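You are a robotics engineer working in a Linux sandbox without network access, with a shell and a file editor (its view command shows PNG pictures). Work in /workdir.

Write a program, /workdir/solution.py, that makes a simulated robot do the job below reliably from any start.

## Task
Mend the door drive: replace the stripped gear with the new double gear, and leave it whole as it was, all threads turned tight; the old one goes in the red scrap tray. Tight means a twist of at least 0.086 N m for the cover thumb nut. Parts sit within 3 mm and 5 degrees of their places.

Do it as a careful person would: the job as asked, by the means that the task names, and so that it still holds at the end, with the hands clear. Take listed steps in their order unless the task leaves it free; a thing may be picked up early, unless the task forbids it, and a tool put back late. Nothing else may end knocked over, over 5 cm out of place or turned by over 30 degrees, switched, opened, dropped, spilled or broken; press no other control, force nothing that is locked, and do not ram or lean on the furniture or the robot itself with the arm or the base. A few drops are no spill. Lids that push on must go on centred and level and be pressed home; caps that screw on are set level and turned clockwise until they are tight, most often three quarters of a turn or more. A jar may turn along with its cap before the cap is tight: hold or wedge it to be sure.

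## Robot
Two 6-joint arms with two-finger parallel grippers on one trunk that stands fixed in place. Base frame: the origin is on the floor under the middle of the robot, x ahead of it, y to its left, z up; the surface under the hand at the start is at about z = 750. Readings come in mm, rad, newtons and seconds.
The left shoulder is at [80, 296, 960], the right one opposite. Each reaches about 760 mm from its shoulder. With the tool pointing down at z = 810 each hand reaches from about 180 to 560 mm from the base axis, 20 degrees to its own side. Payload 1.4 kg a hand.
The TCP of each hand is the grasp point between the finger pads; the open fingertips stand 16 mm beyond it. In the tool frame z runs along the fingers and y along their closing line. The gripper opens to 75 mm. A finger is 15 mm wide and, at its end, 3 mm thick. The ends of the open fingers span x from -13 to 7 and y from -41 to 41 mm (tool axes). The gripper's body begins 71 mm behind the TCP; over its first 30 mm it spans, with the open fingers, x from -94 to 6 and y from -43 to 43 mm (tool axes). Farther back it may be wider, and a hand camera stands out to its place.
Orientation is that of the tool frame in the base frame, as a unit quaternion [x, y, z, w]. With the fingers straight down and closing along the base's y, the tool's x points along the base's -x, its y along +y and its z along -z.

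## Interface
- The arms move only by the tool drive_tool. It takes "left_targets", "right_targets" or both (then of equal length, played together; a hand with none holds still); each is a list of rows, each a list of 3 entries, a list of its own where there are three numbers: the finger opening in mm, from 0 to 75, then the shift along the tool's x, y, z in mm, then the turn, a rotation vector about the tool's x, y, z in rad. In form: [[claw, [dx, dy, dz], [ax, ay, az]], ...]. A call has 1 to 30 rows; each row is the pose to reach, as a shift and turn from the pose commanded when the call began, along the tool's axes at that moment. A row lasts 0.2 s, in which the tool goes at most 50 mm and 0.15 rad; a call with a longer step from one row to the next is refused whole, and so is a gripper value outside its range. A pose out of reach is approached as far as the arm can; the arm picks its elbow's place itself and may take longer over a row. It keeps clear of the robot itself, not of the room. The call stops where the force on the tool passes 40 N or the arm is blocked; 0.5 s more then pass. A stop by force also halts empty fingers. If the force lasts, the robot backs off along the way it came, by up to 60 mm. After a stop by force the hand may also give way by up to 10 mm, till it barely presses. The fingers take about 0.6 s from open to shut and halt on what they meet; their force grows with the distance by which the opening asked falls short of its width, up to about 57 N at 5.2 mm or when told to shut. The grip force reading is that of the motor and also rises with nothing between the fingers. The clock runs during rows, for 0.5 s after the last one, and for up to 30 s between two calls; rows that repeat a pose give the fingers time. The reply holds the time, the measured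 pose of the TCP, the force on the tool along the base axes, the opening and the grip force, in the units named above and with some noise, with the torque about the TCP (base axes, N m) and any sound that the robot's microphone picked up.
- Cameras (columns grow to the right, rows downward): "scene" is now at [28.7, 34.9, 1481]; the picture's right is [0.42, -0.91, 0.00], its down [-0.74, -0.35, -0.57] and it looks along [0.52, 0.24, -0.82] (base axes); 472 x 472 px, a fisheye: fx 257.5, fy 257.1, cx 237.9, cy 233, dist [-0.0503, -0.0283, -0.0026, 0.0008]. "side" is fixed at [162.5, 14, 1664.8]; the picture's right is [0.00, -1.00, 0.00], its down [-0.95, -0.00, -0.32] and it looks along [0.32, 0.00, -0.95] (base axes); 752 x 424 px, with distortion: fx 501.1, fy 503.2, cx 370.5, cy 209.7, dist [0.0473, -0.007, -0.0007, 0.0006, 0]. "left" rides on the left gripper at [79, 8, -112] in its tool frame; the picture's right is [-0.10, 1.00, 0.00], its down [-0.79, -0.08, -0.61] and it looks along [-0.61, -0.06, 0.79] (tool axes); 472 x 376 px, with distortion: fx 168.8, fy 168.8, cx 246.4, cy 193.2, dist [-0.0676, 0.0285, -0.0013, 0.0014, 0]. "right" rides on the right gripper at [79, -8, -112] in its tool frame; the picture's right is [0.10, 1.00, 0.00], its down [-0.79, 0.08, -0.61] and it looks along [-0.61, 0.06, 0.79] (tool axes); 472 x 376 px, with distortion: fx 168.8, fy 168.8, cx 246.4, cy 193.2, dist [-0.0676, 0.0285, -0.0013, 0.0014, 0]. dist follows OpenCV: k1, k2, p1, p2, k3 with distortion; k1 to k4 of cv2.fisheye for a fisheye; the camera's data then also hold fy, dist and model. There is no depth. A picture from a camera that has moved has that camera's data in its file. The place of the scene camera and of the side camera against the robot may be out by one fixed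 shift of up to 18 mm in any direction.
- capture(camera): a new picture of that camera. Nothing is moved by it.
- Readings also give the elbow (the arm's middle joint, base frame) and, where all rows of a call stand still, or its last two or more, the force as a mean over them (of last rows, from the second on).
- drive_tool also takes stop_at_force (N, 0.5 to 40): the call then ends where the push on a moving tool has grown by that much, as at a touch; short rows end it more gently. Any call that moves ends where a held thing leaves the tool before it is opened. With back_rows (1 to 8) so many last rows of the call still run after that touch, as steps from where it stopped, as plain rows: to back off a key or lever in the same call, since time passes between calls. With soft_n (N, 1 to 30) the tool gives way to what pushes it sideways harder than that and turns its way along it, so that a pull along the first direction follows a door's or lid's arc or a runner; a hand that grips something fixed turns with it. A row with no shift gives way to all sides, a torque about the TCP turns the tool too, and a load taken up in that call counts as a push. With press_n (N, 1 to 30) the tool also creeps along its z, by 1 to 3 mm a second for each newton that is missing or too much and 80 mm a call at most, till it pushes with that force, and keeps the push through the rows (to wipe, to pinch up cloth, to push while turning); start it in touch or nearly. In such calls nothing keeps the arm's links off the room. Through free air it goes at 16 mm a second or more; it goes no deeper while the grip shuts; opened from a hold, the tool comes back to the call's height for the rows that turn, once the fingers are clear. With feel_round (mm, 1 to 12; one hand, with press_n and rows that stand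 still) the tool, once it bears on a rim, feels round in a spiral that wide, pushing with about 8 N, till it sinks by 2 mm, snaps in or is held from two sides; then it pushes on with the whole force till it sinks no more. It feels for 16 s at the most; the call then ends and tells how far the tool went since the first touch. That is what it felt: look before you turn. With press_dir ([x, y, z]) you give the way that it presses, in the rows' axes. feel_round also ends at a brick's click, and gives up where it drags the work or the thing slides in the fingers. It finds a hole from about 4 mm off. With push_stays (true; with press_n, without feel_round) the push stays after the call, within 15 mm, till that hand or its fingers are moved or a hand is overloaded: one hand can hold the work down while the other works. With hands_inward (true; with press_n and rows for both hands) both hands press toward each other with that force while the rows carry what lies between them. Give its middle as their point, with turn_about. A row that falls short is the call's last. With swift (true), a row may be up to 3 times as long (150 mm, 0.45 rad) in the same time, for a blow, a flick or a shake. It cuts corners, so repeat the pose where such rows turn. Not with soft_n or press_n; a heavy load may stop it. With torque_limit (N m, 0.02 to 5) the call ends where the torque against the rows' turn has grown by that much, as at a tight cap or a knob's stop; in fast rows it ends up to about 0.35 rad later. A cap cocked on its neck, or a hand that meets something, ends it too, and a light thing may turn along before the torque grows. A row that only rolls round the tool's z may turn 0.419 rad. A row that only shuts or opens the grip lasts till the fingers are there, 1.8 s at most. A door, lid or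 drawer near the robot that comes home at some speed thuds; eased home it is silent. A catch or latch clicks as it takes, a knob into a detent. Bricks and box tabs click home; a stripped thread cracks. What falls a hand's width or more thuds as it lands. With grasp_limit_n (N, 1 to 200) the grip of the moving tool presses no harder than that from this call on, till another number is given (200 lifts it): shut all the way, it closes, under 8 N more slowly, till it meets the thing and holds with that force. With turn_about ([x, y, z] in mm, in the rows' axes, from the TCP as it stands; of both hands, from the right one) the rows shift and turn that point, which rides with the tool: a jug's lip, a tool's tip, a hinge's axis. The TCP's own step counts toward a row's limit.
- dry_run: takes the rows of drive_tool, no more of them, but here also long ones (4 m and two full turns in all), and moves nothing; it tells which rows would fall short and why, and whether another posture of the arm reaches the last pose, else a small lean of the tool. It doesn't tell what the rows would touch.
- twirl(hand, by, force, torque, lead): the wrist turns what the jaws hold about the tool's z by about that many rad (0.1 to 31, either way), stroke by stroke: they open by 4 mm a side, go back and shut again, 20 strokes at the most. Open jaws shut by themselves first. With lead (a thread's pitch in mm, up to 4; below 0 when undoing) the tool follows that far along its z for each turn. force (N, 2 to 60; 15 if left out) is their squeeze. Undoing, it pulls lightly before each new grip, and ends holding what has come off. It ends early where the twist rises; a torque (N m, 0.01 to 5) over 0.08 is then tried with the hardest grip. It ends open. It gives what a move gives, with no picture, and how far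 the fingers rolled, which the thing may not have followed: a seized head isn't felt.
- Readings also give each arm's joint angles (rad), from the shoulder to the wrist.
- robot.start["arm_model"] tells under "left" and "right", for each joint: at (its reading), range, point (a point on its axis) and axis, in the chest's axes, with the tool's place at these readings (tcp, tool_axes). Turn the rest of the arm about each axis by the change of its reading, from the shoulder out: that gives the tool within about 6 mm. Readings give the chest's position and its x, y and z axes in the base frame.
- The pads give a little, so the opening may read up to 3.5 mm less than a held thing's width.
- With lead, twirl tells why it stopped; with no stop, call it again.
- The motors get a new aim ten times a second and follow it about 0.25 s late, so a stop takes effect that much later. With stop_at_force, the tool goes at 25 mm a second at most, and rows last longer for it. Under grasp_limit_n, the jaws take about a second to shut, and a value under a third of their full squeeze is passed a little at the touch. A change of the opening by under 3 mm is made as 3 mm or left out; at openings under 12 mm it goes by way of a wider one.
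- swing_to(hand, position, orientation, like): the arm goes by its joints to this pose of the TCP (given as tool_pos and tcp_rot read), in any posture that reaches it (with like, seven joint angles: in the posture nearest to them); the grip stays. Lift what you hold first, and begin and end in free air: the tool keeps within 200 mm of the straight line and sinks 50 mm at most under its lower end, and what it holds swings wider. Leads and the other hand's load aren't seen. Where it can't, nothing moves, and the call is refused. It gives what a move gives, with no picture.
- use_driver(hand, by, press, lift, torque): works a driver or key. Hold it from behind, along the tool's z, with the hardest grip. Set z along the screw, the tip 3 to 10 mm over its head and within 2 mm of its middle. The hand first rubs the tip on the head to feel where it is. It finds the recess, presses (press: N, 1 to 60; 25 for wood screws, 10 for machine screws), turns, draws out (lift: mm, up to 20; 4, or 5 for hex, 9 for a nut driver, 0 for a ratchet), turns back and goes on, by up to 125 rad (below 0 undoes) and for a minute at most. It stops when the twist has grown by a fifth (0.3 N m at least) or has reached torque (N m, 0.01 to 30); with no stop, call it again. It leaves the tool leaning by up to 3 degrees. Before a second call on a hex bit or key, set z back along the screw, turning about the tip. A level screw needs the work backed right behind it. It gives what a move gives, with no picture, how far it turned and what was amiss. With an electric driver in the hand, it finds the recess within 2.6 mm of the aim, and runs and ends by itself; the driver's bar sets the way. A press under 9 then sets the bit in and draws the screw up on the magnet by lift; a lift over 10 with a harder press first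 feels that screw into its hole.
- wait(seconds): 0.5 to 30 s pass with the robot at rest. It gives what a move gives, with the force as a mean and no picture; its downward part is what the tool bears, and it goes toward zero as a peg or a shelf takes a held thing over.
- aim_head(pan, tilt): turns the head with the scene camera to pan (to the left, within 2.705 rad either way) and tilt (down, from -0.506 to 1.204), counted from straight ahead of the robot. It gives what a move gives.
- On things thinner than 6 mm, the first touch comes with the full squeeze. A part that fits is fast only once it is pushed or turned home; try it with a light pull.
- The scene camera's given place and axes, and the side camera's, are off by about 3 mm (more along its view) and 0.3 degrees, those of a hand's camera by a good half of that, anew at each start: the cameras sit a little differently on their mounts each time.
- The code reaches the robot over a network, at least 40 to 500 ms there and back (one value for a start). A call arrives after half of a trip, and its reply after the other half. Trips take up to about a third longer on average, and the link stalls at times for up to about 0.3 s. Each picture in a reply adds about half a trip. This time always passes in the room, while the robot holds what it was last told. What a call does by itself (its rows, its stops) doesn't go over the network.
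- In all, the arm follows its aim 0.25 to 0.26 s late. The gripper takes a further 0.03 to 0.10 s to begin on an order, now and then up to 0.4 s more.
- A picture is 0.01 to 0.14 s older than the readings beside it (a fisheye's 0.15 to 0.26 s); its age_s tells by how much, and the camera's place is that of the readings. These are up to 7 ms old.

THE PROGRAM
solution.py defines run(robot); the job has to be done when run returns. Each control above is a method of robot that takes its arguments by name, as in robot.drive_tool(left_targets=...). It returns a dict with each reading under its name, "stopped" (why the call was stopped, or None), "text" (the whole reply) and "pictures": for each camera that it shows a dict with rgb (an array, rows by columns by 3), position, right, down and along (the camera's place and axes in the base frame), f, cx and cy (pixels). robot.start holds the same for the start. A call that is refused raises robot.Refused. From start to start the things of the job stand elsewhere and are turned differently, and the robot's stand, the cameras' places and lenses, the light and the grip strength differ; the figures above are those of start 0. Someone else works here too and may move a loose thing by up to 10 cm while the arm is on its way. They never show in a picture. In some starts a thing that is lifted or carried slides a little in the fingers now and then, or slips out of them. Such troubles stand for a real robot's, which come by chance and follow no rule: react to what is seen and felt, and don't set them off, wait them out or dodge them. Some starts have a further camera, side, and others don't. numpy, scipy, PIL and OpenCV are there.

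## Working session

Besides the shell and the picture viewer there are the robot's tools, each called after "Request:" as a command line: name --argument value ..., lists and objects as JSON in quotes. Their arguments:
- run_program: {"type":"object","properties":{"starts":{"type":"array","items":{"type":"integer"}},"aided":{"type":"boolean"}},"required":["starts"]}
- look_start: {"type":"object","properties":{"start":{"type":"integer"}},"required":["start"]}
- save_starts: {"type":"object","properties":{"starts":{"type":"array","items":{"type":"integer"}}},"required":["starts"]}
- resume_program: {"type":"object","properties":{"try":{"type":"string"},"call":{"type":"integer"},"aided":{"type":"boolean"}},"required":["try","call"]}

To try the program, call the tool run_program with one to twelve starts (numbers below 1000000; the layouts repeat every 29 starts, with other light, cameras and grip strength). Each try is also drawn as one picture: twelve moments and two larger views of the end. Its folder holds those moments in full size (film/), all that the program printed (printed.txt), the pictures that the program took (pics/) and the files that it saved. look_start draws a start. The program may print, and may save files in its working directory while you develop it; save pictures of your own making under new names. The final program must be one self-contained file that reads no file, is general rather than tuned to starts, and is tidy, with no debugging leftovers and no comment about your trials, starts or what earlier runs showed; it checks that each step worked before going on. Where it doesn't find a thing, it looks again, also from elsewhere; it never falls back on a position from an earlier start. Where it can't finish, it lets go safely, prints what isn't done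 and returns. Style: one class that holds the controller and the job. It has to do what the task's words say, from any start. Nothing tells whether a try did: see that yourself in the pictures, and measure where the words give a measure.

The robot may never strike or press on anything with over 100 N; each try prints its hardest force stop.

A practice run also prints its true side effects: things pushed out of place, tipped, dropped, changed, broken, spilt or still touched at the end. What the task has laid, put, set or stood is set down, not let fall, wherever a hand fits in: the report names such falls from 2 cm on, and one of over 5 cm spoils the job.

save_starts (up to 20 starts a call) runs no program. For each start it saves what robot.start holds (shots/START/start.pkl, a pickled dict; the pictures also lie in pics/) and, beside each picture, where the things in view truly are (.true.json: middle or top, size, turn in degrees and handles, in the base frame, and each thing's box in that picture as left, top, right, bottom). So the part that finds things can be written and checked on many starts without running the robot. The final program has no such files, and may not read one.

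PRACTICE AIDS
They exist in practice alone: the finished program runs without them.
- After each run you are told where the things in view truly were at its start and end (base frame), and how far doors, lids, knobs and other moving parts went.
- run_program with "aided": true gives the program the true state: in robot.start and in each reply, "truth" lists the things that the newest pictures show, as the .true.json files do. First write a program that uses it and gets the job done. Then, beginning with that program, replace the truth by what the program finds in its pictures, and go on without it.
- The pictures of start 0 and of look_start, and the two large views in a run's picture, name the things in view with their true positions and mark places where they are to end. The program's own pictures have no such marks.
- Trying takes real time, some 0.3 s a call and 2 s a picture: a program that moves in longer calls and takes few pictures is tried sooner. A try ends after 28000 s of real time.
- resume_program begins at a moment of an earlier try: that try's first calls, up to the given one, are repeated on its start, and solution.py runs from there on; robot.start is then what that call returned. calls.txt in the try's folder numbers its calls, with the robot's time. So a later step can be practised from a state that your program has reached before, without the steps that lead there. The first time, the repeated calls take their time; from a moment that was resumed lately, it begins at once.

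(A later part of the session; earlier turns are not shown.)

```bash
cd /workdir && sed -n 520,1000p solution.py
```

```text
        sides.append((pairs, cv2.GaussianBlur(getattr(view, thing.colour)[0], (0, 0), 2)))

    def score(vector):
        turned, total = SimpleNamespace(**dict(vars(view), R=turn(vector) @ view.R)), 0
        for pairs, inside in sides:
            u = project(turned, pairs)
            i = u[in_sight(view, u).all(1)].round().astype(int)
            total += (inside[i[:, 0, 1], i[:, 0, 0]] - inside[i[:, 1, 1], i[:, 1, 0]]).sum()
        return total

    steps = np.arange(-0.18, 0.19, 0.03)
    return max(lattice(steps, steps, steps[2:-2:2]) @ view.R.T, key=score)


def fit_view(view, things, doubt, drive_play, first_turn=(0, 0, 0)):
    """Fit the view's pose, and the drive's on the board, to the landmarks.

    Gives the shares of all landmarks and of the drive's that agree.
    """
    drive = next(thing for thing in things if thing.name == "drive")
    p, R, centre, axes, x = view.p, view.R, drive.p, drive.R, np.r_[0.0, 0, 0, first_turn, 0, 0, 0]
    stiffness = np.r_[np.repeat([0.04, 2500], 3) / doubt ** 2, np.array([0.5, 0.5, 5e3]) / drive_play ** 2]
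    view.R = turn(first_turn) @ R
    for reach, scale in ((12, 4), (7, 2), (4, 1), (2, 0.4), (2, 0.3)):
        marks = list(landmarks(view, things))
        found = [find_edges(view, edges, thing.colour, reach) for thing, edges in marks]
        if sum(len(points) for points, _, _ in found) < 25:
            return 0, 0
        (fixed, _, _), (points, _, _) = found
        e, n = (np.concatenate([part[i] for part in found]) for i in (1, 2))
        local = (points - drive.p) @ drive.R

        def residual(x):
            view.p, view.R = p + x[:3], turn(x[3:6]) @ R
            drive.p, drive.R = centre + [x[6], x[7], 0], spin(x[8]) @ axes
            return ((project(view, np.vstack([fixed, local @ drive.R.T + drive.p])) - e) * n).sum(1)

        x, r = fit(residual, x, [1e-2] * 3 + [1e-4] * 3 + [1e-2, 1e-2, 1e-4], stiffness, scale)
    good = np.abs(r) < 0.7
    sought = [len(edges) for _, edges in marks]
    return good.sum() / sum(sought), good[len(fixed):].sum() / sought[1] if sought[1] > 15 else 1


def find_thing(view, thing, others, anywhere=True, firmness=0.1):
    """Find a loose thing on the board, first where it is thought to be; it stays there if it isn't found."""
    before = thing.p, thing.R

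    def guesses():
        if before[0] is not None:
            yield before
        if anywhere:
            yield from round_guesses(view, thing, others) if thing.radius else box_guesses(view, thing, 0)

    def looks_right():
        in_place = before[0] is not None and np.linalg.norm((thing.p - before[0])[:2]) < 10
        return in_place or not thing.radius or shade(view, thing) in thing.shades

    for thing.p, thing.R in guesses():
        if (fit_thing(view, thing, others if thing.radius else [], firmness, 55 if anywhere else 25) > 0.65
                and (np.abs(thing.p) < [300, 128, 14]).all() and all(gap(thing.p, other) > 5 for other in others)
                and looks_right()):
            return True
    thing.p, thing.R = before
    return False


# ---------------------------------------------------------------- the robot and its job

class Mender:
    def __init__(self, robot):
        self.robot = robot
        self.origin, self.frame = BOARD_TOP * UP, np.eye(3)
        self.things = {name: make_thing(name) for name in THINGS}
        self.board, self.drive, self.tray = (self.things[name] for name in ("board", "drive", "tray"))
        self.cover, self.nut, self.output_gear, self.old_gear, self.new_gear = (
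            self.things[name] for name in ("cover", "nut", "output gear", "old gear", "new gear"))
        self.body = SimpleNamespace(name="robot", shape=BODY, p=np.zeros(3), R=np.eye(3))
        self.left, self.right = self.make_arm("left", 1), self.make_arm("right", -1)
        self.head, self.turns = None, 0.0
        self.take_readings(robot.start)
        for arm in (self.left, self.right):
            arm.aim = arm.q

    def make_arm(self, hand, side):
        start = self.robot.start
        model, camera = start["arm_model"][hand], make_view(start["pictures"][hand])
        chest, origin = np.array(start["chest axes"]).T, start["chest position"] - self.origin
        axes = np.array(model["axis"])[JOINTS] @ chest.T
        tool = Rotation.from_quat(start[hand + "_tcp_rot"]).as_matrix()
        zero, limits = np.array(model["at"])[JOINTS], np.array(model["range"])[JOINTS].T + [[0.04], [-0.04]]
        limits[0, 2] = LEAST_ELBOW
        arm = SimpleNamespace(
            name=hand, zero=zero, limits=limits, points=np.array(model["point"])[JOINTS] @ chest.T + origin,
            axes=axes / np.linalg.norm(axes, axis=1, keepdims=True), tcp=chest @ model["tcp"] + origin,
            tool=Rotation.from_matrix(chest @ np.array(model["tool_axes"]).T).as_matrix(),
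            eye=tool.T @ (camera.p - start[hand + "_tool_pos"]), eye_axes=tool.T @ camera.R,
            postures=np.zeros((0, 6)), offsets=np.zeros((0, 6)), bend_weights=np.zeros((0, 6)),
            bend_mean=np.zeros(6), bend_rest=np.zeros(6), bend_at=zero,
            body=self.body, grasp=np.array([0, 0, 10.0]), claw=75.0, held=None)
        arm.park = posture(arm, np.array([230, 370 * side, 215.0]), hand_axes(0, LEANS[0]))[0]
        return arm

    def move_frame(self, p, R):
        """From here on, poses are in the frame that lies at (p, R) in the present one."""
        self.origin, self.frame = self.origin + self.frame @ p, self.frame @ R
        self.body.p, self.body.R = (self.body.p - p) @ R, R.T @ self.body.R
        for arm in (self.left, self.right):
            arm.points, arm.tcp, arm.axes, arm.tool = (arm.points - p) @ R, (arm.tcp - p) @ R, arm.axes @ R, R.T @ arm.tool

    # ------------------------------------------------------------ where things are

    def known(self, *but):
        return [thing for thing in self.things.values() if thing.p is not None and not any(thing is b for b in but)]

    def seat(self, thing):
        return self.drive.p + self.drive.R @ thing.seat

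    def carry_along(self):
        """Keep what is on the drive with the drive, and what is held with the hand."""
        for thing in self.things.values():
            if thing.mounted:
                thing.p, thing.R = self.seat(thing) + thing.rise * UP, self.drive.R
        for arm in (self.left, self.right):
            if arm.held:
                p, R = self.pose(arm)
                arm.held.p, arm.held.R = p + R @ arm.hold[0], R @ arm.hold[1]

    def room(self, p, R, opening, load=None, but=(), floor=-99):
        """How far a hand at (p, R), with the points of its load, stays from the things, the leaflet and a floor."""
        points = hand_points(opening) if load is None else np.vstack([hand_points(opening), load])
        points = points @ R.T + p
        behind = 0.8 * (140 + 0.7 * points[:, 2] - points[:, 1]).min()
        return min([behind, points[:, 2].min() - floor] + [gap(points, thing) for thing in self.known(*but)])

    # ------------------------------------------------------------ moving

    def take_readings(self, reply):
        for arm in (self.left, self.right):
            p = (reply[arm.name + "_tool_pos"] - self.origin) @ self.frame
            R = self.frame.T @ Rotation.from_quat(reply[arm.name + "_tcp_rot"]).as_matrix()
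            arm.q = inverse(arm, p, R, np.array(reply[arm.name + "_joint angles"])[JOINTS])[0]
            arm.opening = reply[arm.name + "_opening"]
            arm.support = reply[arm.name + "_contact_force"][2]
            arm.twist = -R[:, 2] @ self.frame.T @ reply[arm.name + "_ft_torque"]
        self.carry_along()

    def pose(self, arm):
        return true_pose(arm, arm.q)

    def send(self, arm, aims, **options):
        """Play joint aims as rows; gives why that was stopped, or None."""
        rows, last = [], arm.aim
        for aim in aims:
            (a, A, _), (b, B, _) = forward(arm, last), forward(arm, aim)
            count = int(max(np.linalg.norm(b - a) / 42, np.linalg.norm(turn_of(B @ A.T)) / 0.146)) + 1
            rows, last = rows + list(np.linspace(last, aim, count + 1)[1:]), aim
        for first in range(0, len(rows), 30):
            p0, R0, _ = forward(arm, arm.aim)
            targets = [[float(arm.claw), (R0.T @ (p - p0)).tolist(), turn_of(R0.T @ R).tolist()]
                       for p, R, _ in (forward(arm, row) for row in rows[first:first + 30])]
            reply = self.robot.drive_tool(**{arm.name + "_targets": targets}, **options)
            self.take_readings(reply)
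            arm.aim = arm.q if reply["stopped"] else rows[first:first + 30][-1]
            if "out of reach" in reply["text"]:
                arm.aim = arm.q + np.clip(arm.aim - arm.q, -JOINT_FRICTION, JOINT_FRICTION)
            if arm.held and (arm.opening < 0.5 * arm.held.width or "left the tool" in reply["text"]):
                self.lose(arm)
            if reply["stopped"]:
                return reply["stopped"]
        return None

    def lose(self, arm):
        """The held thing has left the fingers: on or right over its shaft it has gone down that, else it is anywhere."""
        thing = arm.held
        away = np.linalg.norm((thing.p - self.seat(thing))[:2])
        thing.mounted = bool(away < (30 if thing.p[2] < thing.perch + 3 else 7))
        thing.p = None
        self.let_go(arm, thing.claw)
        raise Dropped(f"the {thing.name} slipped out of the fingers")

    def follow(self, arm, postures, **options):
        """Take the joints through the postures, each aimed ahead by as much as its friction holds it back."""
        q, lead, aims = arm.q, arm.aim - arm.q, []
        for goal in postures:
            lead = np.clip(lead + (goal - q) * JOINT_FRICTION / 0.001, -JOINT_FRICTION, JOINT_FRICTION)
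            q = goal
            aims.append(goal + lead)
        return self.send(arm, aims + aims[-1:], **options)

    def path(self, arm, q, poses, elbow=0.0):
        postures = []
        for p, R in poses:
            q = solve(arm, p, R, q, elbow=elbow)[0]
            postures.append(q)
        return postures

    def line(self, arm, q, p, R, step, elbow=0.0):
        """Postures from q along a straight way to (p, R), slowing towards its end."""
        a, A = true_pose(arm, q)
        swing = turn_of(R @ A.T)
        count = int(1.4 * max(np.linalg.norm(p - a) / step, np.linalg.norm(swing) / 0.1)) + 1
        shares = np.sin(np.linspace(0, np.pi / 2, count + 1)[1:])
        return self.path(arm, q, [(a + s * (p - a), turn(s * swing) @ A) for s in shares], elbow)

    def move(self, arm, p, R, step=7.0):
        return self.follow(arm, self.line(arm, arm.q, p, R, step))

    def rise(self, arm, by):
        p, R = self.pose(arm)
        return self.move(arm, p + by * UP, R, 8.0)

    def way(self, arm, p, R, spare):
        """Postures along the lowest way to a pose that keeps so far clear of everything."""
        start, axes = self.pose(arm)
        load = None
        if arm.held:
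            corners = np.concatenate(arm.held.shape)
            load = lattice(*(np.linspace(a, b, int((b - a) / 20) + 2) for a, b in zip(corners.min(0), corners.max(0))))
            load = load @ arm.hold[1].T + arm.hold[0]
        goal, floor = posture(arm, p, R)[0], 28 * (np.linalg.norm((p - start)[:2]) > 40)
        first, last = min(arm.q[2], EASY_ELBOW), min(goal[2], EASY_ELBOW)
        for height in np.arange(min(start[2], p[2]), 230, 8):
            up = self.line(arm, arm.q, np.r_[start[:2], height], axes, 15, first) if height > start[2] + 2 else []
            a = up[-1] if up else arm.q
            b = solve(arm, np.r_[p[:2], max(height, p[2])], R, goal, elbow=last)[0]
            count = int(max(np.linalg.norm(p - start) / 25, np.abs(b - a).max() / 0.1)) + 2
            across = [a + (b - a) * s for s in (1 - np.cos(np.linspace(0, np.pi, count + 1))) / 2]
            if all(self.room(*true_pose(arm, q), max(arm.claw, arm.opening), load, [arm.held], floor) > spare
                   and off_body(arm, q) > 8 for q in across):
                break
        return up + across[1:] + (self.line(arm, b, p, R, 15, last) if height > p[2] + 2 else [])

    def travel(self, arm, p, R):
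        """Go to a pose; after a stop, by a higher way."""
        for spare in (14, 45):
            stopped = self.follow(arm, self.way(arm, p, R, spare))
            if not stopped:
                return
        raise Trouble(f"the {arm.name} arm was stopped on its way: {stopped}")

    def park(self, arm):
        self.travel(arm, *true_pose(arm, arm.park))

    def squeeze(self, arm, force):
        arm.claw = 0
        self.send(arm, [arm.aim] * 3, grasp_limit_n=force)

    def let_go(self, arm, claw):
        arm.held, arm.claw = None, claw
        for _ in range(3):
            self.follow(arm, [arm.q])
            if arm.opening > claw - 5:
                break

    # ------------------------------------------------------------ looking

    def snap(self, arm):
        """A hand picture, placed where the readings put it, with the gripper masked out."""
        view = make_view(self.robot.capture(camera=arm.name)["pictures"][arm.name])
        p, R = self.pose(arm)
        view.p, view.R = p + R @ arm.eye, R @ arm.eye_axes
        finger = np.array([[-14, -2, 19], [9, -2, 19], [-14, 6, 19], [9, 6, 19], [9, -2, -20], [9, 18, -20],
                           [9, -3, -68], [9, 33, -68], [-70, -3, -68]]) + [0, arm.opening / 2, 0]
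        for side in (-1, 1):
            mask_out(view, p + (finger * [1, side, 1]) @ R.T)
        view.free[int(project(view, p + R @ [6, 0, -60])[1]):] = 0
        return view

    def place_view(self, arm, view):
        """Fit a hand picture to the landmarks, from where the readings put it or else from a wide search."""
        start, things = (view.p, view.R, self.drive.p, self.drive.R), self.known() + [self.body]
        for doubt, play, enough in [(1, 0.4, 0.62), (3, 3, 0.45)] if len(arm.postures) else [(25, 8, 0.45)]:
            first_turn = rough_turn(view, things) if doubt > 1 else np.zeros(3)
            view.share, view.drive_share = fit_view(view, things, doubt, play, first_turn)
            if view.share > enough and view.drive_share > 0.3:
                return True
            view.p, view.R, self.drive.p, self.drive.R = start
        return False

    def look(self, arm, in_touch=False):
        """A hand picture; if it can be placed, it corrects what is known of the hand's pose and the drive's."""
        view = self.snap(arm)
        view.placed = self.place_view(arm, view)
        if view.placed:
            R = view.R @ arm.eye_axes.T
            p = view.p - R @ arm.eye
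            if not len(self.left.postures) + len(self.right.postures):
                self.move_frame(self.pose(arm)[0] - p, np.eye(3))
            learn_bend(arm, p, R, not in_touch)
            self.carry_along()
        return view

    def spot(self, view, thing, anywhere=True, firmness=0.1):
        return find_thing(view, thing, self.known(thing, self.board) + [self.body], anywhere, firmness)

    def head_view(self):
        view = make_view(self.robot.capture(camera="scene")["pictures"]["scene"])
        view.p, view.R = self.head or (view.p - self.origin, view.R)
        return view

    def find_work(self):
        """With both arms out of the way, find the board, and on it the drive, the tray and the new gear."""
        for arm in (self.right, self.left):
            self.follow(arm, self.line(arm, arm.q, *true_pose(arm, arm.park), 40))
        for pan, tilt in ((0.1, 1.0), (0.5, 0.9), (-0.4, 0.9)):
            self.robot.aim_head(pan=pan, tilt=tilt)
            view = self.head_view()
            share, p, R = find_board(view)
            if share < 0.4:
                continue
            view.p, view.R = (view.p - p) @ R, R.T @ view.R
            for self.cover.p, self.cover.R in box_guesses(view, self.cover, self.cover.seat[2]):
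                if fit_thing(view, self.cover, []) > 0.55:
                    self.move_frame(p, R)
                    self.board.p, self.drive.p, self.drive.R = np.zeros(3), self.cover.p * [1, 1, 0], self.cover.R
                    for thing in (self.things["works"], self.old_gear, self.output_gear, self.cover, self.nut):
                        thing.mounted = True
                    self.carry_along()
                    fit_view(view, self.known(), 2, 8)
                    self.carry_along()
                    self.head = view.p, view.R
                    self.spot(view, self.tray)
                    self.spot(view, self.new_gear)
                    return
        raise Trouble("the door drive was not found")

    def overlook(self, arm, place, height=135):
        """Take a hand picture from well above a place; None if that is out of reach."""
        point = np.r_[place[:2], height]
        ahead = radial(arm, point)
        for lean in LEANS:
            R = hand_axes(np.clip(0, ahead - 1.2, ahead + 1.2) if 0.2 < lean < 0.4 else ahead, lean)
            if reaches(arm, point - R @ arm.grasp, R, 0.15):
                self.travel(arm, point - R @ arm.grasp, R)
                return self.look(arm)
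        return None

    def search(self, arm, thing):
        """Look for a loose thing with the head camera and then from above all parts of the board."""
        self.park(arm)
        if self.spot(self.head_view(), thing):
            view = self.overlook(arm, thing.p, 100)
            if not view or self.spot(view, thing):
                return
        for place in [(x, y) for x in (-100, -200, 20, 140) for y in (50, -50)]:
            view = self.overlook(arm, place, 100)
            if view and self.spot(view, thing):
                return
        thing.p = None
        raise Trouble(f"the {thing.name} was not found")

    def take_stock(self):
        """See with the head camera whether a loose thing has been moved."""
        view = self.head_view()
        for thing in (self.tray, self.cover, self.new_gear, self.old_gear, self.output_gear, self.nut):
            if thing.mounted or thing is self.left.held or thing is self.right.held:
                continue
            if (thing.p is None or not thing.radius
                    or sample(view.plain[0], project(view, drum(4, 5, 10) + thing.p * [1, 1, 0])).mean() < 0.15):
                self.spot(view, thing)

    # ------------------------------------------------------------ taking and setting down

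    def grip_pose(self, arm, thing, R, above=0.0):
        return thing.p + (thing.grip + above) * UP - R @ arm.grasp, R

    def carry_pose(self, arm, p, yaw):
        """The tool's pose that has the held thing upright at p."""
        R = spin(yaw) @ arm.hold[1].T
        return p - R @ arm.hold[0], R

    def hidden(self, arm, thing, R):
        """Whether the robot's own base hides a thing from the hand that comes to grip it."""
        eye = self.grip_pose(arm, thing, R)[0] + R @ arm.eye
        return clearance(eye, np.concatenate(placed(thing)), placed(self.body)[0]).min() < 5

    def choose_grip(self, arm, thing, blind=False):
        """Tool axes for a grip that is in reach and in sight and has room, or None; with the thing's lean if it can."""
        ahead = radial(arm, thing.p)
        headings = [yaw_of(thing.R)]
        if thing.radius and not thing.mounted:
            wish = np.clip(yaw_of(self.drive.R), ahead - 1.4, ahead + 1.4) if arm is self.left else ahead
            headings = [wish] + sorted(ahead + np.arange(-1.6, 1.7, 0.2), key=lambda heading: abs(heading - wish))
        but = [thing] + ([other for other in self.known() if other.mounted] + [self.drive]) * thing.mounted
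        for lean in sorted(LEANS, key=lambda lean: lean < thing.lean):
            for heading in headings:
                p, R = self.grip_pose(arm, thing, hand_axes(heading, lean))
                if (self.room(p, R, thing.claw, but=but + [self.board]) > 5 and (blind or not self.hidden(arm, thing, R))
                        and all(reaches(arm, p + z * UP, R, 0.04 if thing.mounted else 0.15) for z in (0, 30))):
                    return R
        return None

    def close_in(self, arm, thing, R):
        """Bring the open fingers round a thing in stages, with a look at each; False if it isn't there."""
        top = max(STUD_TOP * thing.mounted, np.concatenate(placed(thing))[:, 2].max())
        first, hidden = top + 22 - thing.p[2] - thing.grip, self.hidden(arm, thing, R)
        arm.claw = thing.claw
        self.travel(arm, *self.grip_pose(arm, thing, R, first))
        for stage, above in enumerate((11, 0, 0, 0, 0)):
            before = thing.p
            if thing.mounted or hidden:
                seen = self.look(arm).placed or stage > 0 or hidden
            elif stage:
                seen = self.spot(self.snap(arm), thing, anywhere=False, firmness=0.1 * stage ** 2) or stage > 1
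            else:
                seen = self.spot(self.look(arm), thing)
                thing.p = thing.p if seen else None
            if not seen or np.linalg.norm((thing.p - before)[:2]) > 20:
                if stage:
                    self.rise(arm, first)
                return False
            if not thing.radius:
                R = spin(wrap(yaw_of(thing.R) - heading_of(R), np.pi)) @ R
            p = self.grip_pose(arm, thing, R, above - thing.dip * (not thing.mounted))[0]
            if not above and np.linalg.norm(p - self.pose(arm)[0]) < 2.8:
                break
            self.move(arm, p, R, 6.0)
        return True

    def centre_line(self, arm, thing):
        """A gripped part is on its shaft: learn from that where, in the pictures, the fingers' middle lies."""
        p, R = self.pose(arm)
        if abs(wrap(heading_of(R) - yaw_of(self.drive.R))) < 0.5 or thing is self.nut:
            shaft = np.r_[self.seat(thing)[:2], thing.p[2] + thing.grip]
            arm.grasp[1] += 0.5 * (R[:, 1] @ (shaft - p) - arm.grasp[1])

    def grasp(self, arm, thing):
        """Shut the fingers on a thing and measure how they hold it; False if they don't."""
        self.squeeze(arm, thing.squeeze)
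        if abs(arm.opening - thing.width) > 2.5:
            self.let_go(arm, thing.claw)
            return False

        def between_fingers():
            thing.p = thing.p - R[:, 1] * [1, 1, 0] * (R[:, 1] @ (thing.p + thing.grip * UP - p - R @ arm.grasp))

        if thing.mounted and self.look(arm, in_touch=True).placed:
            self.centre_line(arm, thing)
        p, R = self.pose(arm)
        if not thing.mounted:
            between_fingers()
            thing.R = spin(heading_of(R))
            self.spot(self.snap(arm), thing, anywhere=False, firmness=0.3)
            between_fingers()
        axes = turn(np.cross(UP, -R[2, 1] * R[:, 1])) @ spin(heading_of(R))
        arm.held, arm.hold, thing.mounted = thing, (R.T @ (thing.p - p), R.T @ axes), False
        return True

    def pick(self, arm, thing, blind=False):
        """Grip a thing where it lies; one that is on the drive is also drawn off its shaft."""
        misses = 0
        for _ in range(7):
            if thing.p is None or blind:
                self.search(arm, thing)
            R, mounted = self.choose_grip(arm, thing, blind), thing.mounted
            if R is None:
                raise OutOfReach(f"the {arm.name} hand can't get at the {thing.name}")
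            if not self.close_in(arm, thing, R):
                continue
            if self.grasp(arm, thing):
                return self.draw_off(arm) if mounted else None
            self.rise(arm, 35)
            misses += 1
            if misses == 3:
                thing.mounted, thing.p = False, None
        raise Trouble(f"the {thing.name} could not be gripped")

    def fetch(self, arm, thing):
        """Pick a thing; where the hand can't see it or can't get at it, it is first brought to a better place."""
        try:
            self.pick(arm, thing)
        except OutOfReach:
            helper = arm
            if self.choose_grip(arm, thing, blind=True) is None:
                helper = self.right if arm is self.left else self.left
                self.park(arm)
            self.pick(helper, thing, blind=True)
            self.lay_aside(helper, HAND_OVER_PLACE, arm)
            if helper is not arm:
                self.park(helper)
            self.pick(arm, thing)
```

```bash
cd /workdir && sed -n 1000,1468p solution.py
```

```text
            self.pick(arm, thing)

    def place_fits(self, arm, place, yaw, spacing, for_arm):
        """Whether the hand can set its part down there, and whether another one, if asked, can then get it."""
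        thing = arm.held
        p, R = self.carry_pose(arm, place, yaw)
        if self.room(p, R, thing.claw, but=[thing, self.board]) < spacing / 2:
            return False
        if not (reaches(arm, p + 25 * UP, R) and reaches(arm, p, R)):
            return False
        thing.p, thing.R = place, spin(yaw)
        grip = self.choose_grip(for_arm, thing) if for_arm else R
        self.carry_along()
        return grip is not None and (for_arm is not self.left or abs(lean_of(grip) - thing.lean) < 0.05)

    def free_place(self, arm, wish, for_arm=None):
        """A clear place on the board near `wish`, and a turn, for the held thing."""
        thing = arm.held
        self.take_stock()
        half = np.concatenate(thing.shape).max(0)
        footprint = lattice(np.linspace(-half[0], half[0], 7), np.linspace(-half[1], half[1], 4), [0])
        places = lattice(np.arange(half[0] - 280, 281 - half[0], 10), np.arange(half[1] - 106, 111 - half[1], 10), [0])
        places = [place for place in sorted(places, key=lambda place: np.linalg.norm(place[:2] - wish))
                  if all(np.linalg.norm((place - a.points[0])[:2]) < 560 for a in (arm, for_arm or arm))]
        gaps = [min(gap(place + footprint, other) for other in self.known(thing, self.board)) for place in places]
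        for spacing in (30, 20, 12):
            for place in (place for place, free in zip(places, gaps) if free > spacing):
                ahead = radial(arm, place)
                yaw = np.clip(0, ahead - 1.4, ahead + 1.4) if thing.radius else 0
                if self.place_fits(arm, place, yaw, spacing, for_arm):
                    return place, yaw
        raise Trouble(f"there is no clear place for the {thing.name}")

    def set_down(self, arm, place, yaw, claw=None):
        """Lower the held thing step by step until it stands, let go of it and rise."""
        thing = arm.held
        for above in np.arange(6, -19, -4):
            self.move(arm, *self.carry_pose(arm, place + above * UP, yaw), 5.0)
            if thing.p[2] > place[2] + above + 4.5 or arm.support > 7:
                break
        thing.p, thing.R = np.r_[thing.p[:2], place[2]], spin(yaw_of(thing.R))
        self.let_go(arm, claw or thing.claw)
        self.rise(arm, 32)

    def lay_aside(self, arm, wish, for_arm=None):
        thing = arm.held
        place, yaw = self.free_place(arm, self.drive.p[:2] + wish, for_arm)
        self.travel(arm, *self.carry_pose(arm, place + 22 * UP, yaw))
        self.look(arm)
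        self.set_down(arm, place, yaw)
        if not self.spot(self.look(arm), thing):
            self.search(arm, thing)

    # ------------------------------------------------------------ the drive's parts

    def draw_off(self, arm):
        """Lift the held part straight up off its shaft."""
        thing = arm.held
        for _ in range(3):
            clear = np.r_[self.seat(thing)[:2], max(thing.perch, STUD_TOP * (not thing.radius)) + 12]
            self.move(arm, *self.carry_pose(arm, clear, yaw_of(thing.R)), 5.0)
            self.look(arm)
            if thing.p[2] > clear[2] - 8:
                return
        raise Trouble(f"the {thing.name} does not come off")

    def press_on(self, arm, down):
        """Press the held part down in small steps of the joints for as long as it gives."""
        thing, height = arm.held, np.inf
        while thing.perch - 8 < thing.p[2] < height - 0.8:
            height = thing.p[2]
            self.send(arm, [arm.aim + 3 * down] * 2)

    def gauge_hold(self, arm, share=1.0):
        """The held part rests on its shaft's tip: correct the hold by that; gives the change in the part's place.

        Whether the picture misled or the part has slid, one that hangs lower also hangs farther from the camera.
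        """
        thing, (p, R) = arm.held, self.pose(arm)
        ray = thing.p + thing.faces[0][:, 2].max() * UP - p - R @ arm.eye
        shift = share * (thing.perch - thing.p[2]) * (UP + 0.75 * (share == 1) * ray * [1, 1, 0] / ray[2])
        arm.hold = arm.hold[0] + R.T @ shift, arm.hold[1]
        self.carry_along()
        return shift

    def thread_on(self, arm, yaw):
        """Get the held part's bore over its shaft: set it on the tip, see where it landed, hop and try again.

        It is first set down beside the bore, which tells how it hangs in the fingers. After that each hop goes to
        the likeliest place of the bore that is left.
        """
        thing, best, chance, too_high = arm.held, np.array([-1.0, 3.3]), None, 0
        for above, go in ((24, self.travel), (10, self.move)):
            go(arm, *self.carry_pose(arm, np.r_[self.seat(thing)[:2] + best / 2, thing.perch + above], yaw))
            self.look(arm)
        offsets = lattice(*[np.arange(-5, 5.01, 0.1)] * 2, [0]).reshape(101, 101, 3)[..., :2]
        shaft = self.seat(thing)[:2]
        on_tip = solve(arm, *self.carry_pose(arm, np.r_[shaft, thing.perch], yaw), arm.q)[0]
        per_mm = np.linalg.inv(forward(arm, on_tip)[2])[:, :3]
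        down = -per_mm[:, 2]
        lead = JOINT_FRICTION * np.r_[1, 1, np.sign(down[2:4]), 0, 0]
        trim = spin(radial(arm, thing.p))[:2, :2] @ [-1.2, -2]
        for attempt in range(28):
            q = on_tip + per_mm[:, :2] @ (self.seat(thing)[:2] - shaft + best + trim)
            up, land = q - lead - 7 * down - [0.008, 0, 0, 0, 0, 0], q + lead + 5 * down
            half = np.r_[land[0], (up[1:] + land[1:]) / 2]
            self.send(arm, [half, up, up, half, land])
            if chance is None or thing.p[2] < thing.perch - 0.8:
                self.press_on(arm, down)
            self.look(arm, in_touch=True)
            depth, miss = thing.perch - thing.p[2], (thing.p - self.seat(thing))[:2]
            trim += (best - miss) * max(0.45, 1 / (1 + 0.5 * attempt))
            too_high = too_high + 1 if chance is not None and depth < -2.5 else 0
            if np.abs(trim).max() > 9 or too_high == 3:
                break
            if chance is None and miss[1] < 2.2:
                continue
            if chance is None:
                shift = self.gauge_hold(arm)
                on_tip = on_tip - per_mm @ shift
                away = np.linalg.norm(offsets / [np.hypot(0.75, 0.3 * shift[2]), 0.75], axis=-1)
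                chance = np.exp(-0.5 * away ** 2) + 0.1 * np.exp(-0.5 * (away / 2.3) ** 2)
            elif depth > thing.sink:
                return np.linalg.norm(miss) < 6
            else:
                chance *= 1 - 0.85 * np.exp(-(np.linalg.norm(offsets - miss, axis=-1) / 0.7) ** 4)
                on_tip = on_tip - per_mm @ self.gauge_hold(arm, 0.0 if too_high else 0.6)
            best = offsets[np.unravel_index(cv2.GaussianBlur(chance, (0, 0), 5).argmax(), chance.shape)]
        self.rise(arm, 20)
        return False

    def centre_hold(self, arm):
        """The held part is on its shaft: correct by that where it sits in the hand."""
        miss = (arm.held.p - self.seat(arm.held)) * [1, 1, 0]
        arm.hold = arm.hold[0] - self.pose(arm)[1].T @ miss, arm.hold[1]
        self.carry_along()
        self.centre_line(arm, arm.held)

    def work_home(self, arm, yaw):
        """Lower the held part along its shaft and work it to and fro until it drops onto its seat."""
        thing = arm.held
        play, twist, slack = (2.5, 0.07, 3) if thing.radius else (4, 0.015, 2)
        wiggles = [np.array(wiggle) * [play, play, twist] for wiggle in (
            (0, 0, 0), (0, 0, 2), (0, 0, -2), (1, 0, 0), (0, 1, 1), (-1, 0, 3), (0, -1, -1), (0, 0, -3), (0, 0, 0))]
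        last = np.zeros(3)
        for wiggle in [last] * int(thing.p[2] > thing.seat[2] + 14) + wiggles:
            start, end = thing.p[2], max(thing.p[2] - 20, thing.seat[2] - 4)
            count = int(max((start - end) / 4, np.abs((wiggle - last) / [2, 2, 0.02]).max())) + 1
            poses = [self.carry_pose(arm, np.r_[self.seat(thing)[:2] + [x, y], z], yaw + turned)
                     for (x, y, turned), z in zip(np.linspace(last, wiggle, count + 1)[1:],
                                                  np.linspace(start, end, count + 1)[1:])]
            self.follow(arm, self.path(arm, arm.q, poses))
            self.look(arm, in_touch=True)
            if thing.p[2] < thing.seat[2] + slack:
                return True
            last = wiggle
        return False

    def take_off(self, thing, wish, for_arm=None):
        for _ in range(4):
            try:
                self.fetch(self.left, thing)
                return self.lay_aside(self.left, wish, for_arm)
            except Dropped as trouble:
                print(trouble)
        raise Trouble(f"the {thing.name} could not be taken off")

    def reaches_shaft(self, arm, thing, R):
        """Whether the hand, with these axes, can take a part all the way down its shaft."""
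        point = np.r_[self.seat(thing)[:2], thing.grip] - R @ arm.grasp
        return all(reaches(arm, point + z * UP, R, 0) for z in (thing.seat[2], thing.perch + 12))

    def fitting_lean(self, arm, thing, slack=0.04):
        """The least lean with which the hand gets a part to its shaft, even if it leans less by `slack`."""
        yaw = yaw_of(self.drive.R)
        return next((lean for lean in LEANS[:3] if self.reaches_shaft(arm, thing, hand_axes(yaw, lean - slack))), LEANS[3])

    def leave(self, arm):
        """Let go of the held part where it is, on the drive."""
        arm.held.mounted = True
        self.let_go(arm, arm.held.claw)

    def put_on(self, thing, wish):
        """Fetch a part, thread it onto its shaft and work it home; the nut is left once its thread has caught."""
        arm, slack = self.left, 0.04
        for _ in range(7):
            try:
                thing.lean = self.fitting_lean(arm, thing, slack)
                self.fetch(arm, thing)
                yaw = yaw_of(self.drive.R)
                R = spin(yaw) @ arm.hold[1].T
                if not self.reaches_shaft(arm, thing, R):
                    slack += 0.06 * (lean_of(R) > thing.lean - 0.06)
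                    thing.lean = self.fitting_lean(arm, thing, slack)
                elif lean_of(R) < max(MOST_LEAN, thing.lean + 0.06) and self.thread_on(arm, yaw):
                    if thing.radius:
                        self.centre_hold(arm)
                    if thing is self.nut and self.start_thread(arm):
                        return self.leave(arm)
                    if thing is not self.nut and self.work_home(arm, yaw):
                        self.leave(arm)
                        return self.rise(arm, STUD_TOP + 22 - thing.p[2] - thing.grip)
                    self.draw_off(arm)
                self.lay_aside(arm, wish, arm)
            except Dropped as trouble:
                print(trouble)
                if thing is self.nut and thing.mounted and thing.rise < THREAD_LENGTH:
                    return None
        raise Trouble(f"the {thing.name} could not be fitted")

    def heading(self, arm):
        p, R = self.pose(arm)
        return radial(arm, p) + wrap(heading_of(R) - radial(arm, p))

    def stroke_range(self, arm):
        """The lean and the two headings between which the hand can go round the nut."""
        ahead = radial(arm, self.nut.p)
        for lean in LEANS:
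            ends = []
            for way in (-1, 1):
                heading = ahead
                while abs(heading - ahead) < 1.85 and reaches(
                        arm, *self.grip_pose(arm, self.nut, hand_axes(heading + 0.1 * way, lean), 6)):
                    heading += 0.1 * way
                ends.append(heading)
            if ends[1] - ends[0] > 1.5:
                return lean, *ends
        raise Trouble("the hand can't go round the nut")

    def swing(self, arm, lean, end):
        """With open fingers, go round the nut to another heading."""
        start = self.heading(arm)
        headings = np.linspace(start, end, int(abs(end - start) / 0.14) + 2)[1:]
        self.follow(arm, self.path(arm, arm.q, [self.grip_pose(arm, self.nut, hand_axes(h, lean)) for h in headings]))
        self.look(arm)

    def grip_nut(self, arm, lean, heading):
        self.swing(arm, lean, heading)
        for _ in range(3):
            for _ in range(2):
                p, R = self.grip_pose(arm, self.nut, hand_axes(heading, lean))
                if np.linalg.norm(p - self.pose(arm)[0]) > 2.8:
                    self.move(arm, p, R)
                    self.look(arm)
            if self.grasp(arm, self.nut):
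                return
            self.look(arm)
        raise Trouble("the nut could not be gripped")

    def turn_nut(self, arm, end, push=0.0, step=0.14, **options):
        """Turn the held nut to another heading, following its thread; gives why that was stopped, or None."""
        nut, start = self.nut, self.heading(arm)
        headings = np.linspace(start, end, int(abs(end - start) / step) + 2)[1:]
        heights = nut.rise - push + THREAD_PITCH * (headings - start) / (2 * np.pi)
        poses = [self.carry_pose(arm, self.seat(nut) + z * UP, h) for z, h in zip(heights, headings)]
        try:
            return self.follow(arm, self.path(arm, arm.q, poses), **options)
        finally:
            turns = (self.heading(arm) - start) / (2 * np.pi)
            self.turns += turns
            nut.rise = np.clip(nut.rise + THREAD_PITCH * turns, 0, THREAD_LENGTH)

    def nut_is_free(self, arm):
        """Pull lightly at the held nut; if it doesn't come, it is left on its thread."""
        p, R = self.pose(arm)
        self.rise(arm, 10)
        if self.pose(arm)[0][2] > p[2] + 2.5:
            self.rise(arm, 10)
            if self.pose(arm)[0][2] > p[2] + 6.5:
                return True
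            self.move(arm, p - 3 * UP, R)
        return False

    def approach_nut(self, arm):
        """Bring the open fingers round the nut; gives the lean and the headings for the strokes."""
        views = (self.overlook(arm, self.drive.p - offset) for offset in ([60, 0, 0], [110, 40, 0], [20, 40, 0]))
        if not any(view and view.placed for view in views):
            raise Trouble("the hand camera doesn't find the drive")
        lean, first, last = self.stroke_range(arm)
        heading = np.clip(0, first, last)
        if not any(self.close_in(arm, self.nut, hand_axes(heading, lean)) for _ in range(2)):
            raise Trouble("the hand camera doesn't find the nut")
        for share in (0.5, 1):
            self.swing(arm, lean, heading + share * (last - heading))
        return lean, first, last

    def unscrew_nut(self):
        arm, nut = self.left, self.nut
        lean, first, last = self.approach_nut(arm)
        while nut.mounted:
            if self.turns > 12:
                raise Trouble("the nut doesn't come off")
            self.grip_nut(arm, lean, first)
            try:
                self.turn_nut(arm, last)
                if self.nut_is_free(arm):
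                    self.draw_off(arm)
                    self.lay_aside(arm, NUT_PLACE)
                else:
                    self.leave(arm)
            except Dropped as trouble:
                print(trouble)
        if nut.p is None:
            self.search(arm, nut)

    def start_thread(self, arm):
        """Give the held nut a first turn on its stud; gives whether the thread has caught."""
        turns, start = self.turns, max(self.heading(arm), self.stroke_range(arm)[1] + 1)
        for end in (start, start - 1):
            self.turns, self.nut.rise = turns, THREAD_LENGTH
            self.turn_nut(arm, end, push=3)
        if not self.nut_is_free(arm):
            return True
        self.turns, self.nut.rise = turns, THREAD_LENGTH
        return False

    def tighten(self, arm, friction, end):
        """Turn on in small steps with the hardest grip; gives the highest twist that lasts."""
        twists = [0.0]
        while len(twists) < 3 or len(twists) < 10 and self.heading(arm) > end and max(twists[-4:]) > TWIST / 2:
            try:
                self.turn_nut(arm, self.heading(arm) - 0.1, push=1, step=0.03, grasp_limit_n=57)
            except Dropped as trouble:
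                print(trouble)
                break
            readings = [arm.twist]
            for _ in range(2):
                self.take_readings(self.robot.wait(seconds=0.5))
                readings.append(arm.twist)
            twists.append(np.mean(readings) - friction)
            if min(twists[-2:]) > FIRM_TWIST or twists[-1] > 1.4 * FIRM_TWIST:
                return twists[-1]
        return max(map(min, twists, twists[1:]), default=0.0)

    def run_nut_down(self, arm):
        """Turn the nut down, stroke by stroke; gives the twist that two grips have reached.

        That goes on until it is firm, or until many grips have found it tight and get no further.
        """
        lean, last, first = self.stroke_range(arm)
        twists, frictions = [0.0] * 6, [0.06]
        while sorted(twists)[-2] < FIRM_TWIST and sorted(twists)[-6] < TWIST and self.turns > -4 and len(twists) < 60:
            self.grip_nut(arm, lean, first)
            friction, limit = np.median(frictions), TWIST if self.turns < 1.2 else 2.5 * TWIST
            try:
                if (twists[-1] > TWIST or self.turn_nut(arm, last + 0.3, push=3, torque_limit=limit)
                        or arm.twist > friction + 0.7 * limit):
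                    twists.append(self.tighten(arm, friction, last + 0.1))
                else:
                    twists.append(0.0)
                    frictions.append(arm.twist)
            except Dropped as trouble:
                print(trouble)
                twists.append(0.0)
            if arm.held:
                self.leave(arm)
            else:
                self.nut.mounted = True
                self.carry_along()
                self.look(arm)
        self.rise(arm, 35)
        return sorted(twists)[-2]

    def screw_nut_on(self):
        undone, self.nut.rise = self.turns, THREAD_LENGTH
        self.put_on(self.nut, NUT_PLACE)
        twist = self.run_nut_down(self.left)
        print(f"The nut took {undone - self.turns:.1f} turns, against {undone:.1f} to undo it, and {twist:.2f} N m.")
        if twist < TWIST:
            raise Trouble("the nut doesn't get tight")
        if self.turns > 1.5:
            raise Trouble("the nut jams before it is down")

    def lay_in_tray(self, arm):
        """Set the held gear down in the tray, leaning it as far as the arm's reach asks."""
        tray, (point, axes) = self.tray, arm.hold
        for _ in range(3):
            ahead = radial(arm, tray.p)
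            place = tray.p + spin(ahead) @ [-10, 0, 3]
            for lean in LEANS[:5]:
                R = hand_axes(ahead, lean)
                lowest = ((np.concatenate(arm.held.shape) @ axes.T + point) @ R[2]).min()
                arm.hold = R.T @ np.r_[(R @ point)[:2], lowest], R.T @ spin(ahead)
                if reaches(arm, *self.carry_pose(arm, place + 36 * UP, ahead), 0.2):
                    break
            self.travel(arm, *self.carry_pose(arm, place + 36 * UP, ahead))
            before = tray.p
            if not self.spot(self.look(arm), tray):
                self.spot(self.head_view(), tray)
            if np.linalg.norm(tray.p - before) < 12:
                return self.set_down(arm, place + tray.p - before, ahead, 26)
        raise Trouble("the tray doesn't stay in its place")

    def gear_in_tray(self):
        """Whether the head camera sees a patch of the gear's size inside the tray's red."""
        view, tray = self.head_view(), self.tray
        self.spot(view, tray)
        centres = lattice(np.arange(-27, 28, 3), np.arange(-21, 22, 3), [8]) @ tray.R.T + tray.p
        red = sample(view.red[0], project(view, centres[:, None] + drum(12, 0, 0))).mean(1)
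        return red.min() < 0.3 < red.max()

    def scrap_old_gear(self):
        arm, gear, tray = self.right, self.old_gear, self.tray
        gear.lean = LEANS[1]
        self.park(self.left)
        self.take_stock()
        if tray.p is None:
            self.search(arm, tray)
        for _ in range(4):
            try:
                if gear.p is not None:
                    self.overlook(arm, gear.p, 110)
                self.fetch(arm, gear)
                self.lay_in_tray(arm)
            except Dropped as trouble:
                print(trouble)
            self.park(arm)
            if self.gear_in_tray():
                return
            gear.p = None
        raise Trouble("the old gear could not be put in the tray")

    # ------------------------------------------------------------ the job

    def steps(self):
        return [
            ("find the drive", self.find_work),
            ("take off the nut", self.unscrew_nut),
            ("take off the cover", lambda: self.take_off(self.cover, COVER_PLACE)),
            ("take out the output gear", lambda: self.take_off(self.output_gear, GEAR_PLACE)),
            ("take out the stripped gear", lambda: self.take_off(self.old_gear, HAND_OVER_PLACE, self.right)),
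            ("fit the new gear", lambda: self.put_on(self.new_gear, GEAR_PLACE)),
            ("fit the output gear", lambda: self.put_on(self.output_gear, GEAR_PLACE)),
            ("fit the cover", lambda: self.put_on(self.cover, COVER_PLACE)),
            ("screw the nut tight", self.screw_nut_on),
            ("put the stripped gear in the tray", self.scrap_old_gear),
        ]

    def put_away(self, arm):
        """Leave what is held on its seat if it is there, and else on the board."""
        if arm.held and np.linalg.norm(arm.held.p - self.seat(arm.held)) < 8:
            self.leave(arm)
        elif arm.held:
            self.lay_aside(arm, GEAR_PLACE)

    def give_up(self):
        """Set down what is held and take the hands clear."""
        for arm in (self.left, self.right):
            for action in (self.put_away, self.park):
                try:
                    action(arm)
                except Exception as trouble:
                    print(trouble)

    def run(self):
        steps = self.steps()
        for number, (name, step) in enumerate(steps):
            try:
                step()
            except Exception as trouble:
                print(f"Stopped: {trouble}.")
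                self.give_up()
                print("Not done: " + "; ".join(name for name, _ in steps[number:]) + ".")
                return
            print(f"Done: {name}.")


def run(robot):
    Mender(robot).run()
```

```bash
cd /workdir && for d in runs/030_*; do echo "== $d"; tail -n 6 $d/printed.txt; done; ls runs/030_start253
```

```text
== runs/030_start253
Done: fit the new gear.
Done: fit the output gear.
Done: fit the cover.
The nut took 6.1 turns, against 6.0 to undo it, and 0.24 N m.
Done: screw the nut tight.
Done: put the stripped gear in the tray.
== runs/030_start254
Done: fit the new gear.
Done: fit the output gear.
Done: fit the cover.
The nut took 6.2 turns, against 6.0 to undo it, and 0.22 N m.
Done: screw the nut tight.
Done: put the stripped gear in the tray.
== runs/030_start255
Done: fit the new gear.
Done: fit the output gear.
Done: fit the cover.
The nut took 6.2 turns, against 6.0 to undo it, and 0.24 N m.
Done: screw the nut tight.
Done: put the stripped gear in the tray.
== runs/030_start256
Done: fit the output gear.
Done: fit the cover.
the nut slipped out of the fingers
The nut took 6.6 turns, against 6.0 to undo it, and 0.29 N m.
Done: screw the nut tight.
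Done: put the stripped gear in the tray.
== runs/030_start257
Done: fit the new gear.
Done: fit the output gear.
Done: fit the cover.
The nut took 6.2 turns, against 6.0 to undo it, and 0.22 N m.
Done: screw the nut tight.
Done: put the stripped gear in the tray.
== runs/030_start258
Done: fit the new gear.
Done: fit the output gear.
Done: fit the cover.
The nut took 6.2 turns, against 6.2 to undo it, and 0.26 N m.
Done: screw the nut tight.
Done: put the stripped gear in the tray.
== runs/030_start259
Done: fit the new gear.
Done: fit the output gear.
Done: fit the cover.
The nut took 6.2 turns, against 6.0 to undo it, and 0.25 N m.
Done: screw the nut tight.
Done: put the stripped gear in the tray.
== runs/030_start260
Done: fit the new gear.
Done: fit the output gear.
Done: fit the cover.
The nut took 6.3 turns, against 6.0 to undo it, and 0.25 N m.
Done: screw the nut tight.
Done: put the stripped gear in the tray.
== runs/030_start261
Done: fit the new gear.
Done: fit the output gear.
Done: fit the cover.
The nut took 6.2 turns, against 6.0 to undo it, and 0.26 N m.
Done: screw the nut tight.
Done: put the stripped gear in the tray.
== runs/030_start262
Done: fit the new gear.
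Done: fit the output gear.
Done: fit the cover.
The nut took 6.3 turns, against 6.0 to undo it, and 0.21 N m.
Done: screw the nut tight.
Done: put the stripped gear in the tray.
== runs/030_start263
Done: fit the new gear.
Done: fit the output gear.
Done: fit the cover.
The nut took 6.3 turns, against 6.0 to undo it, and 0.28 N m.
Done: screw the nut tight.
Done: put the stripped gear in the tray.
== runs/030_start264
Done: take out the stripped gear.
Done: fit the new gear.
Done: fit the output gear.
Done: fit the cover.
Stopped: the nut could not be fitted.
Not done: screw the nut tight; put the stripped gear in the tray.
calls.txt
film
film.png
pics
printed.txt
solution.py
```

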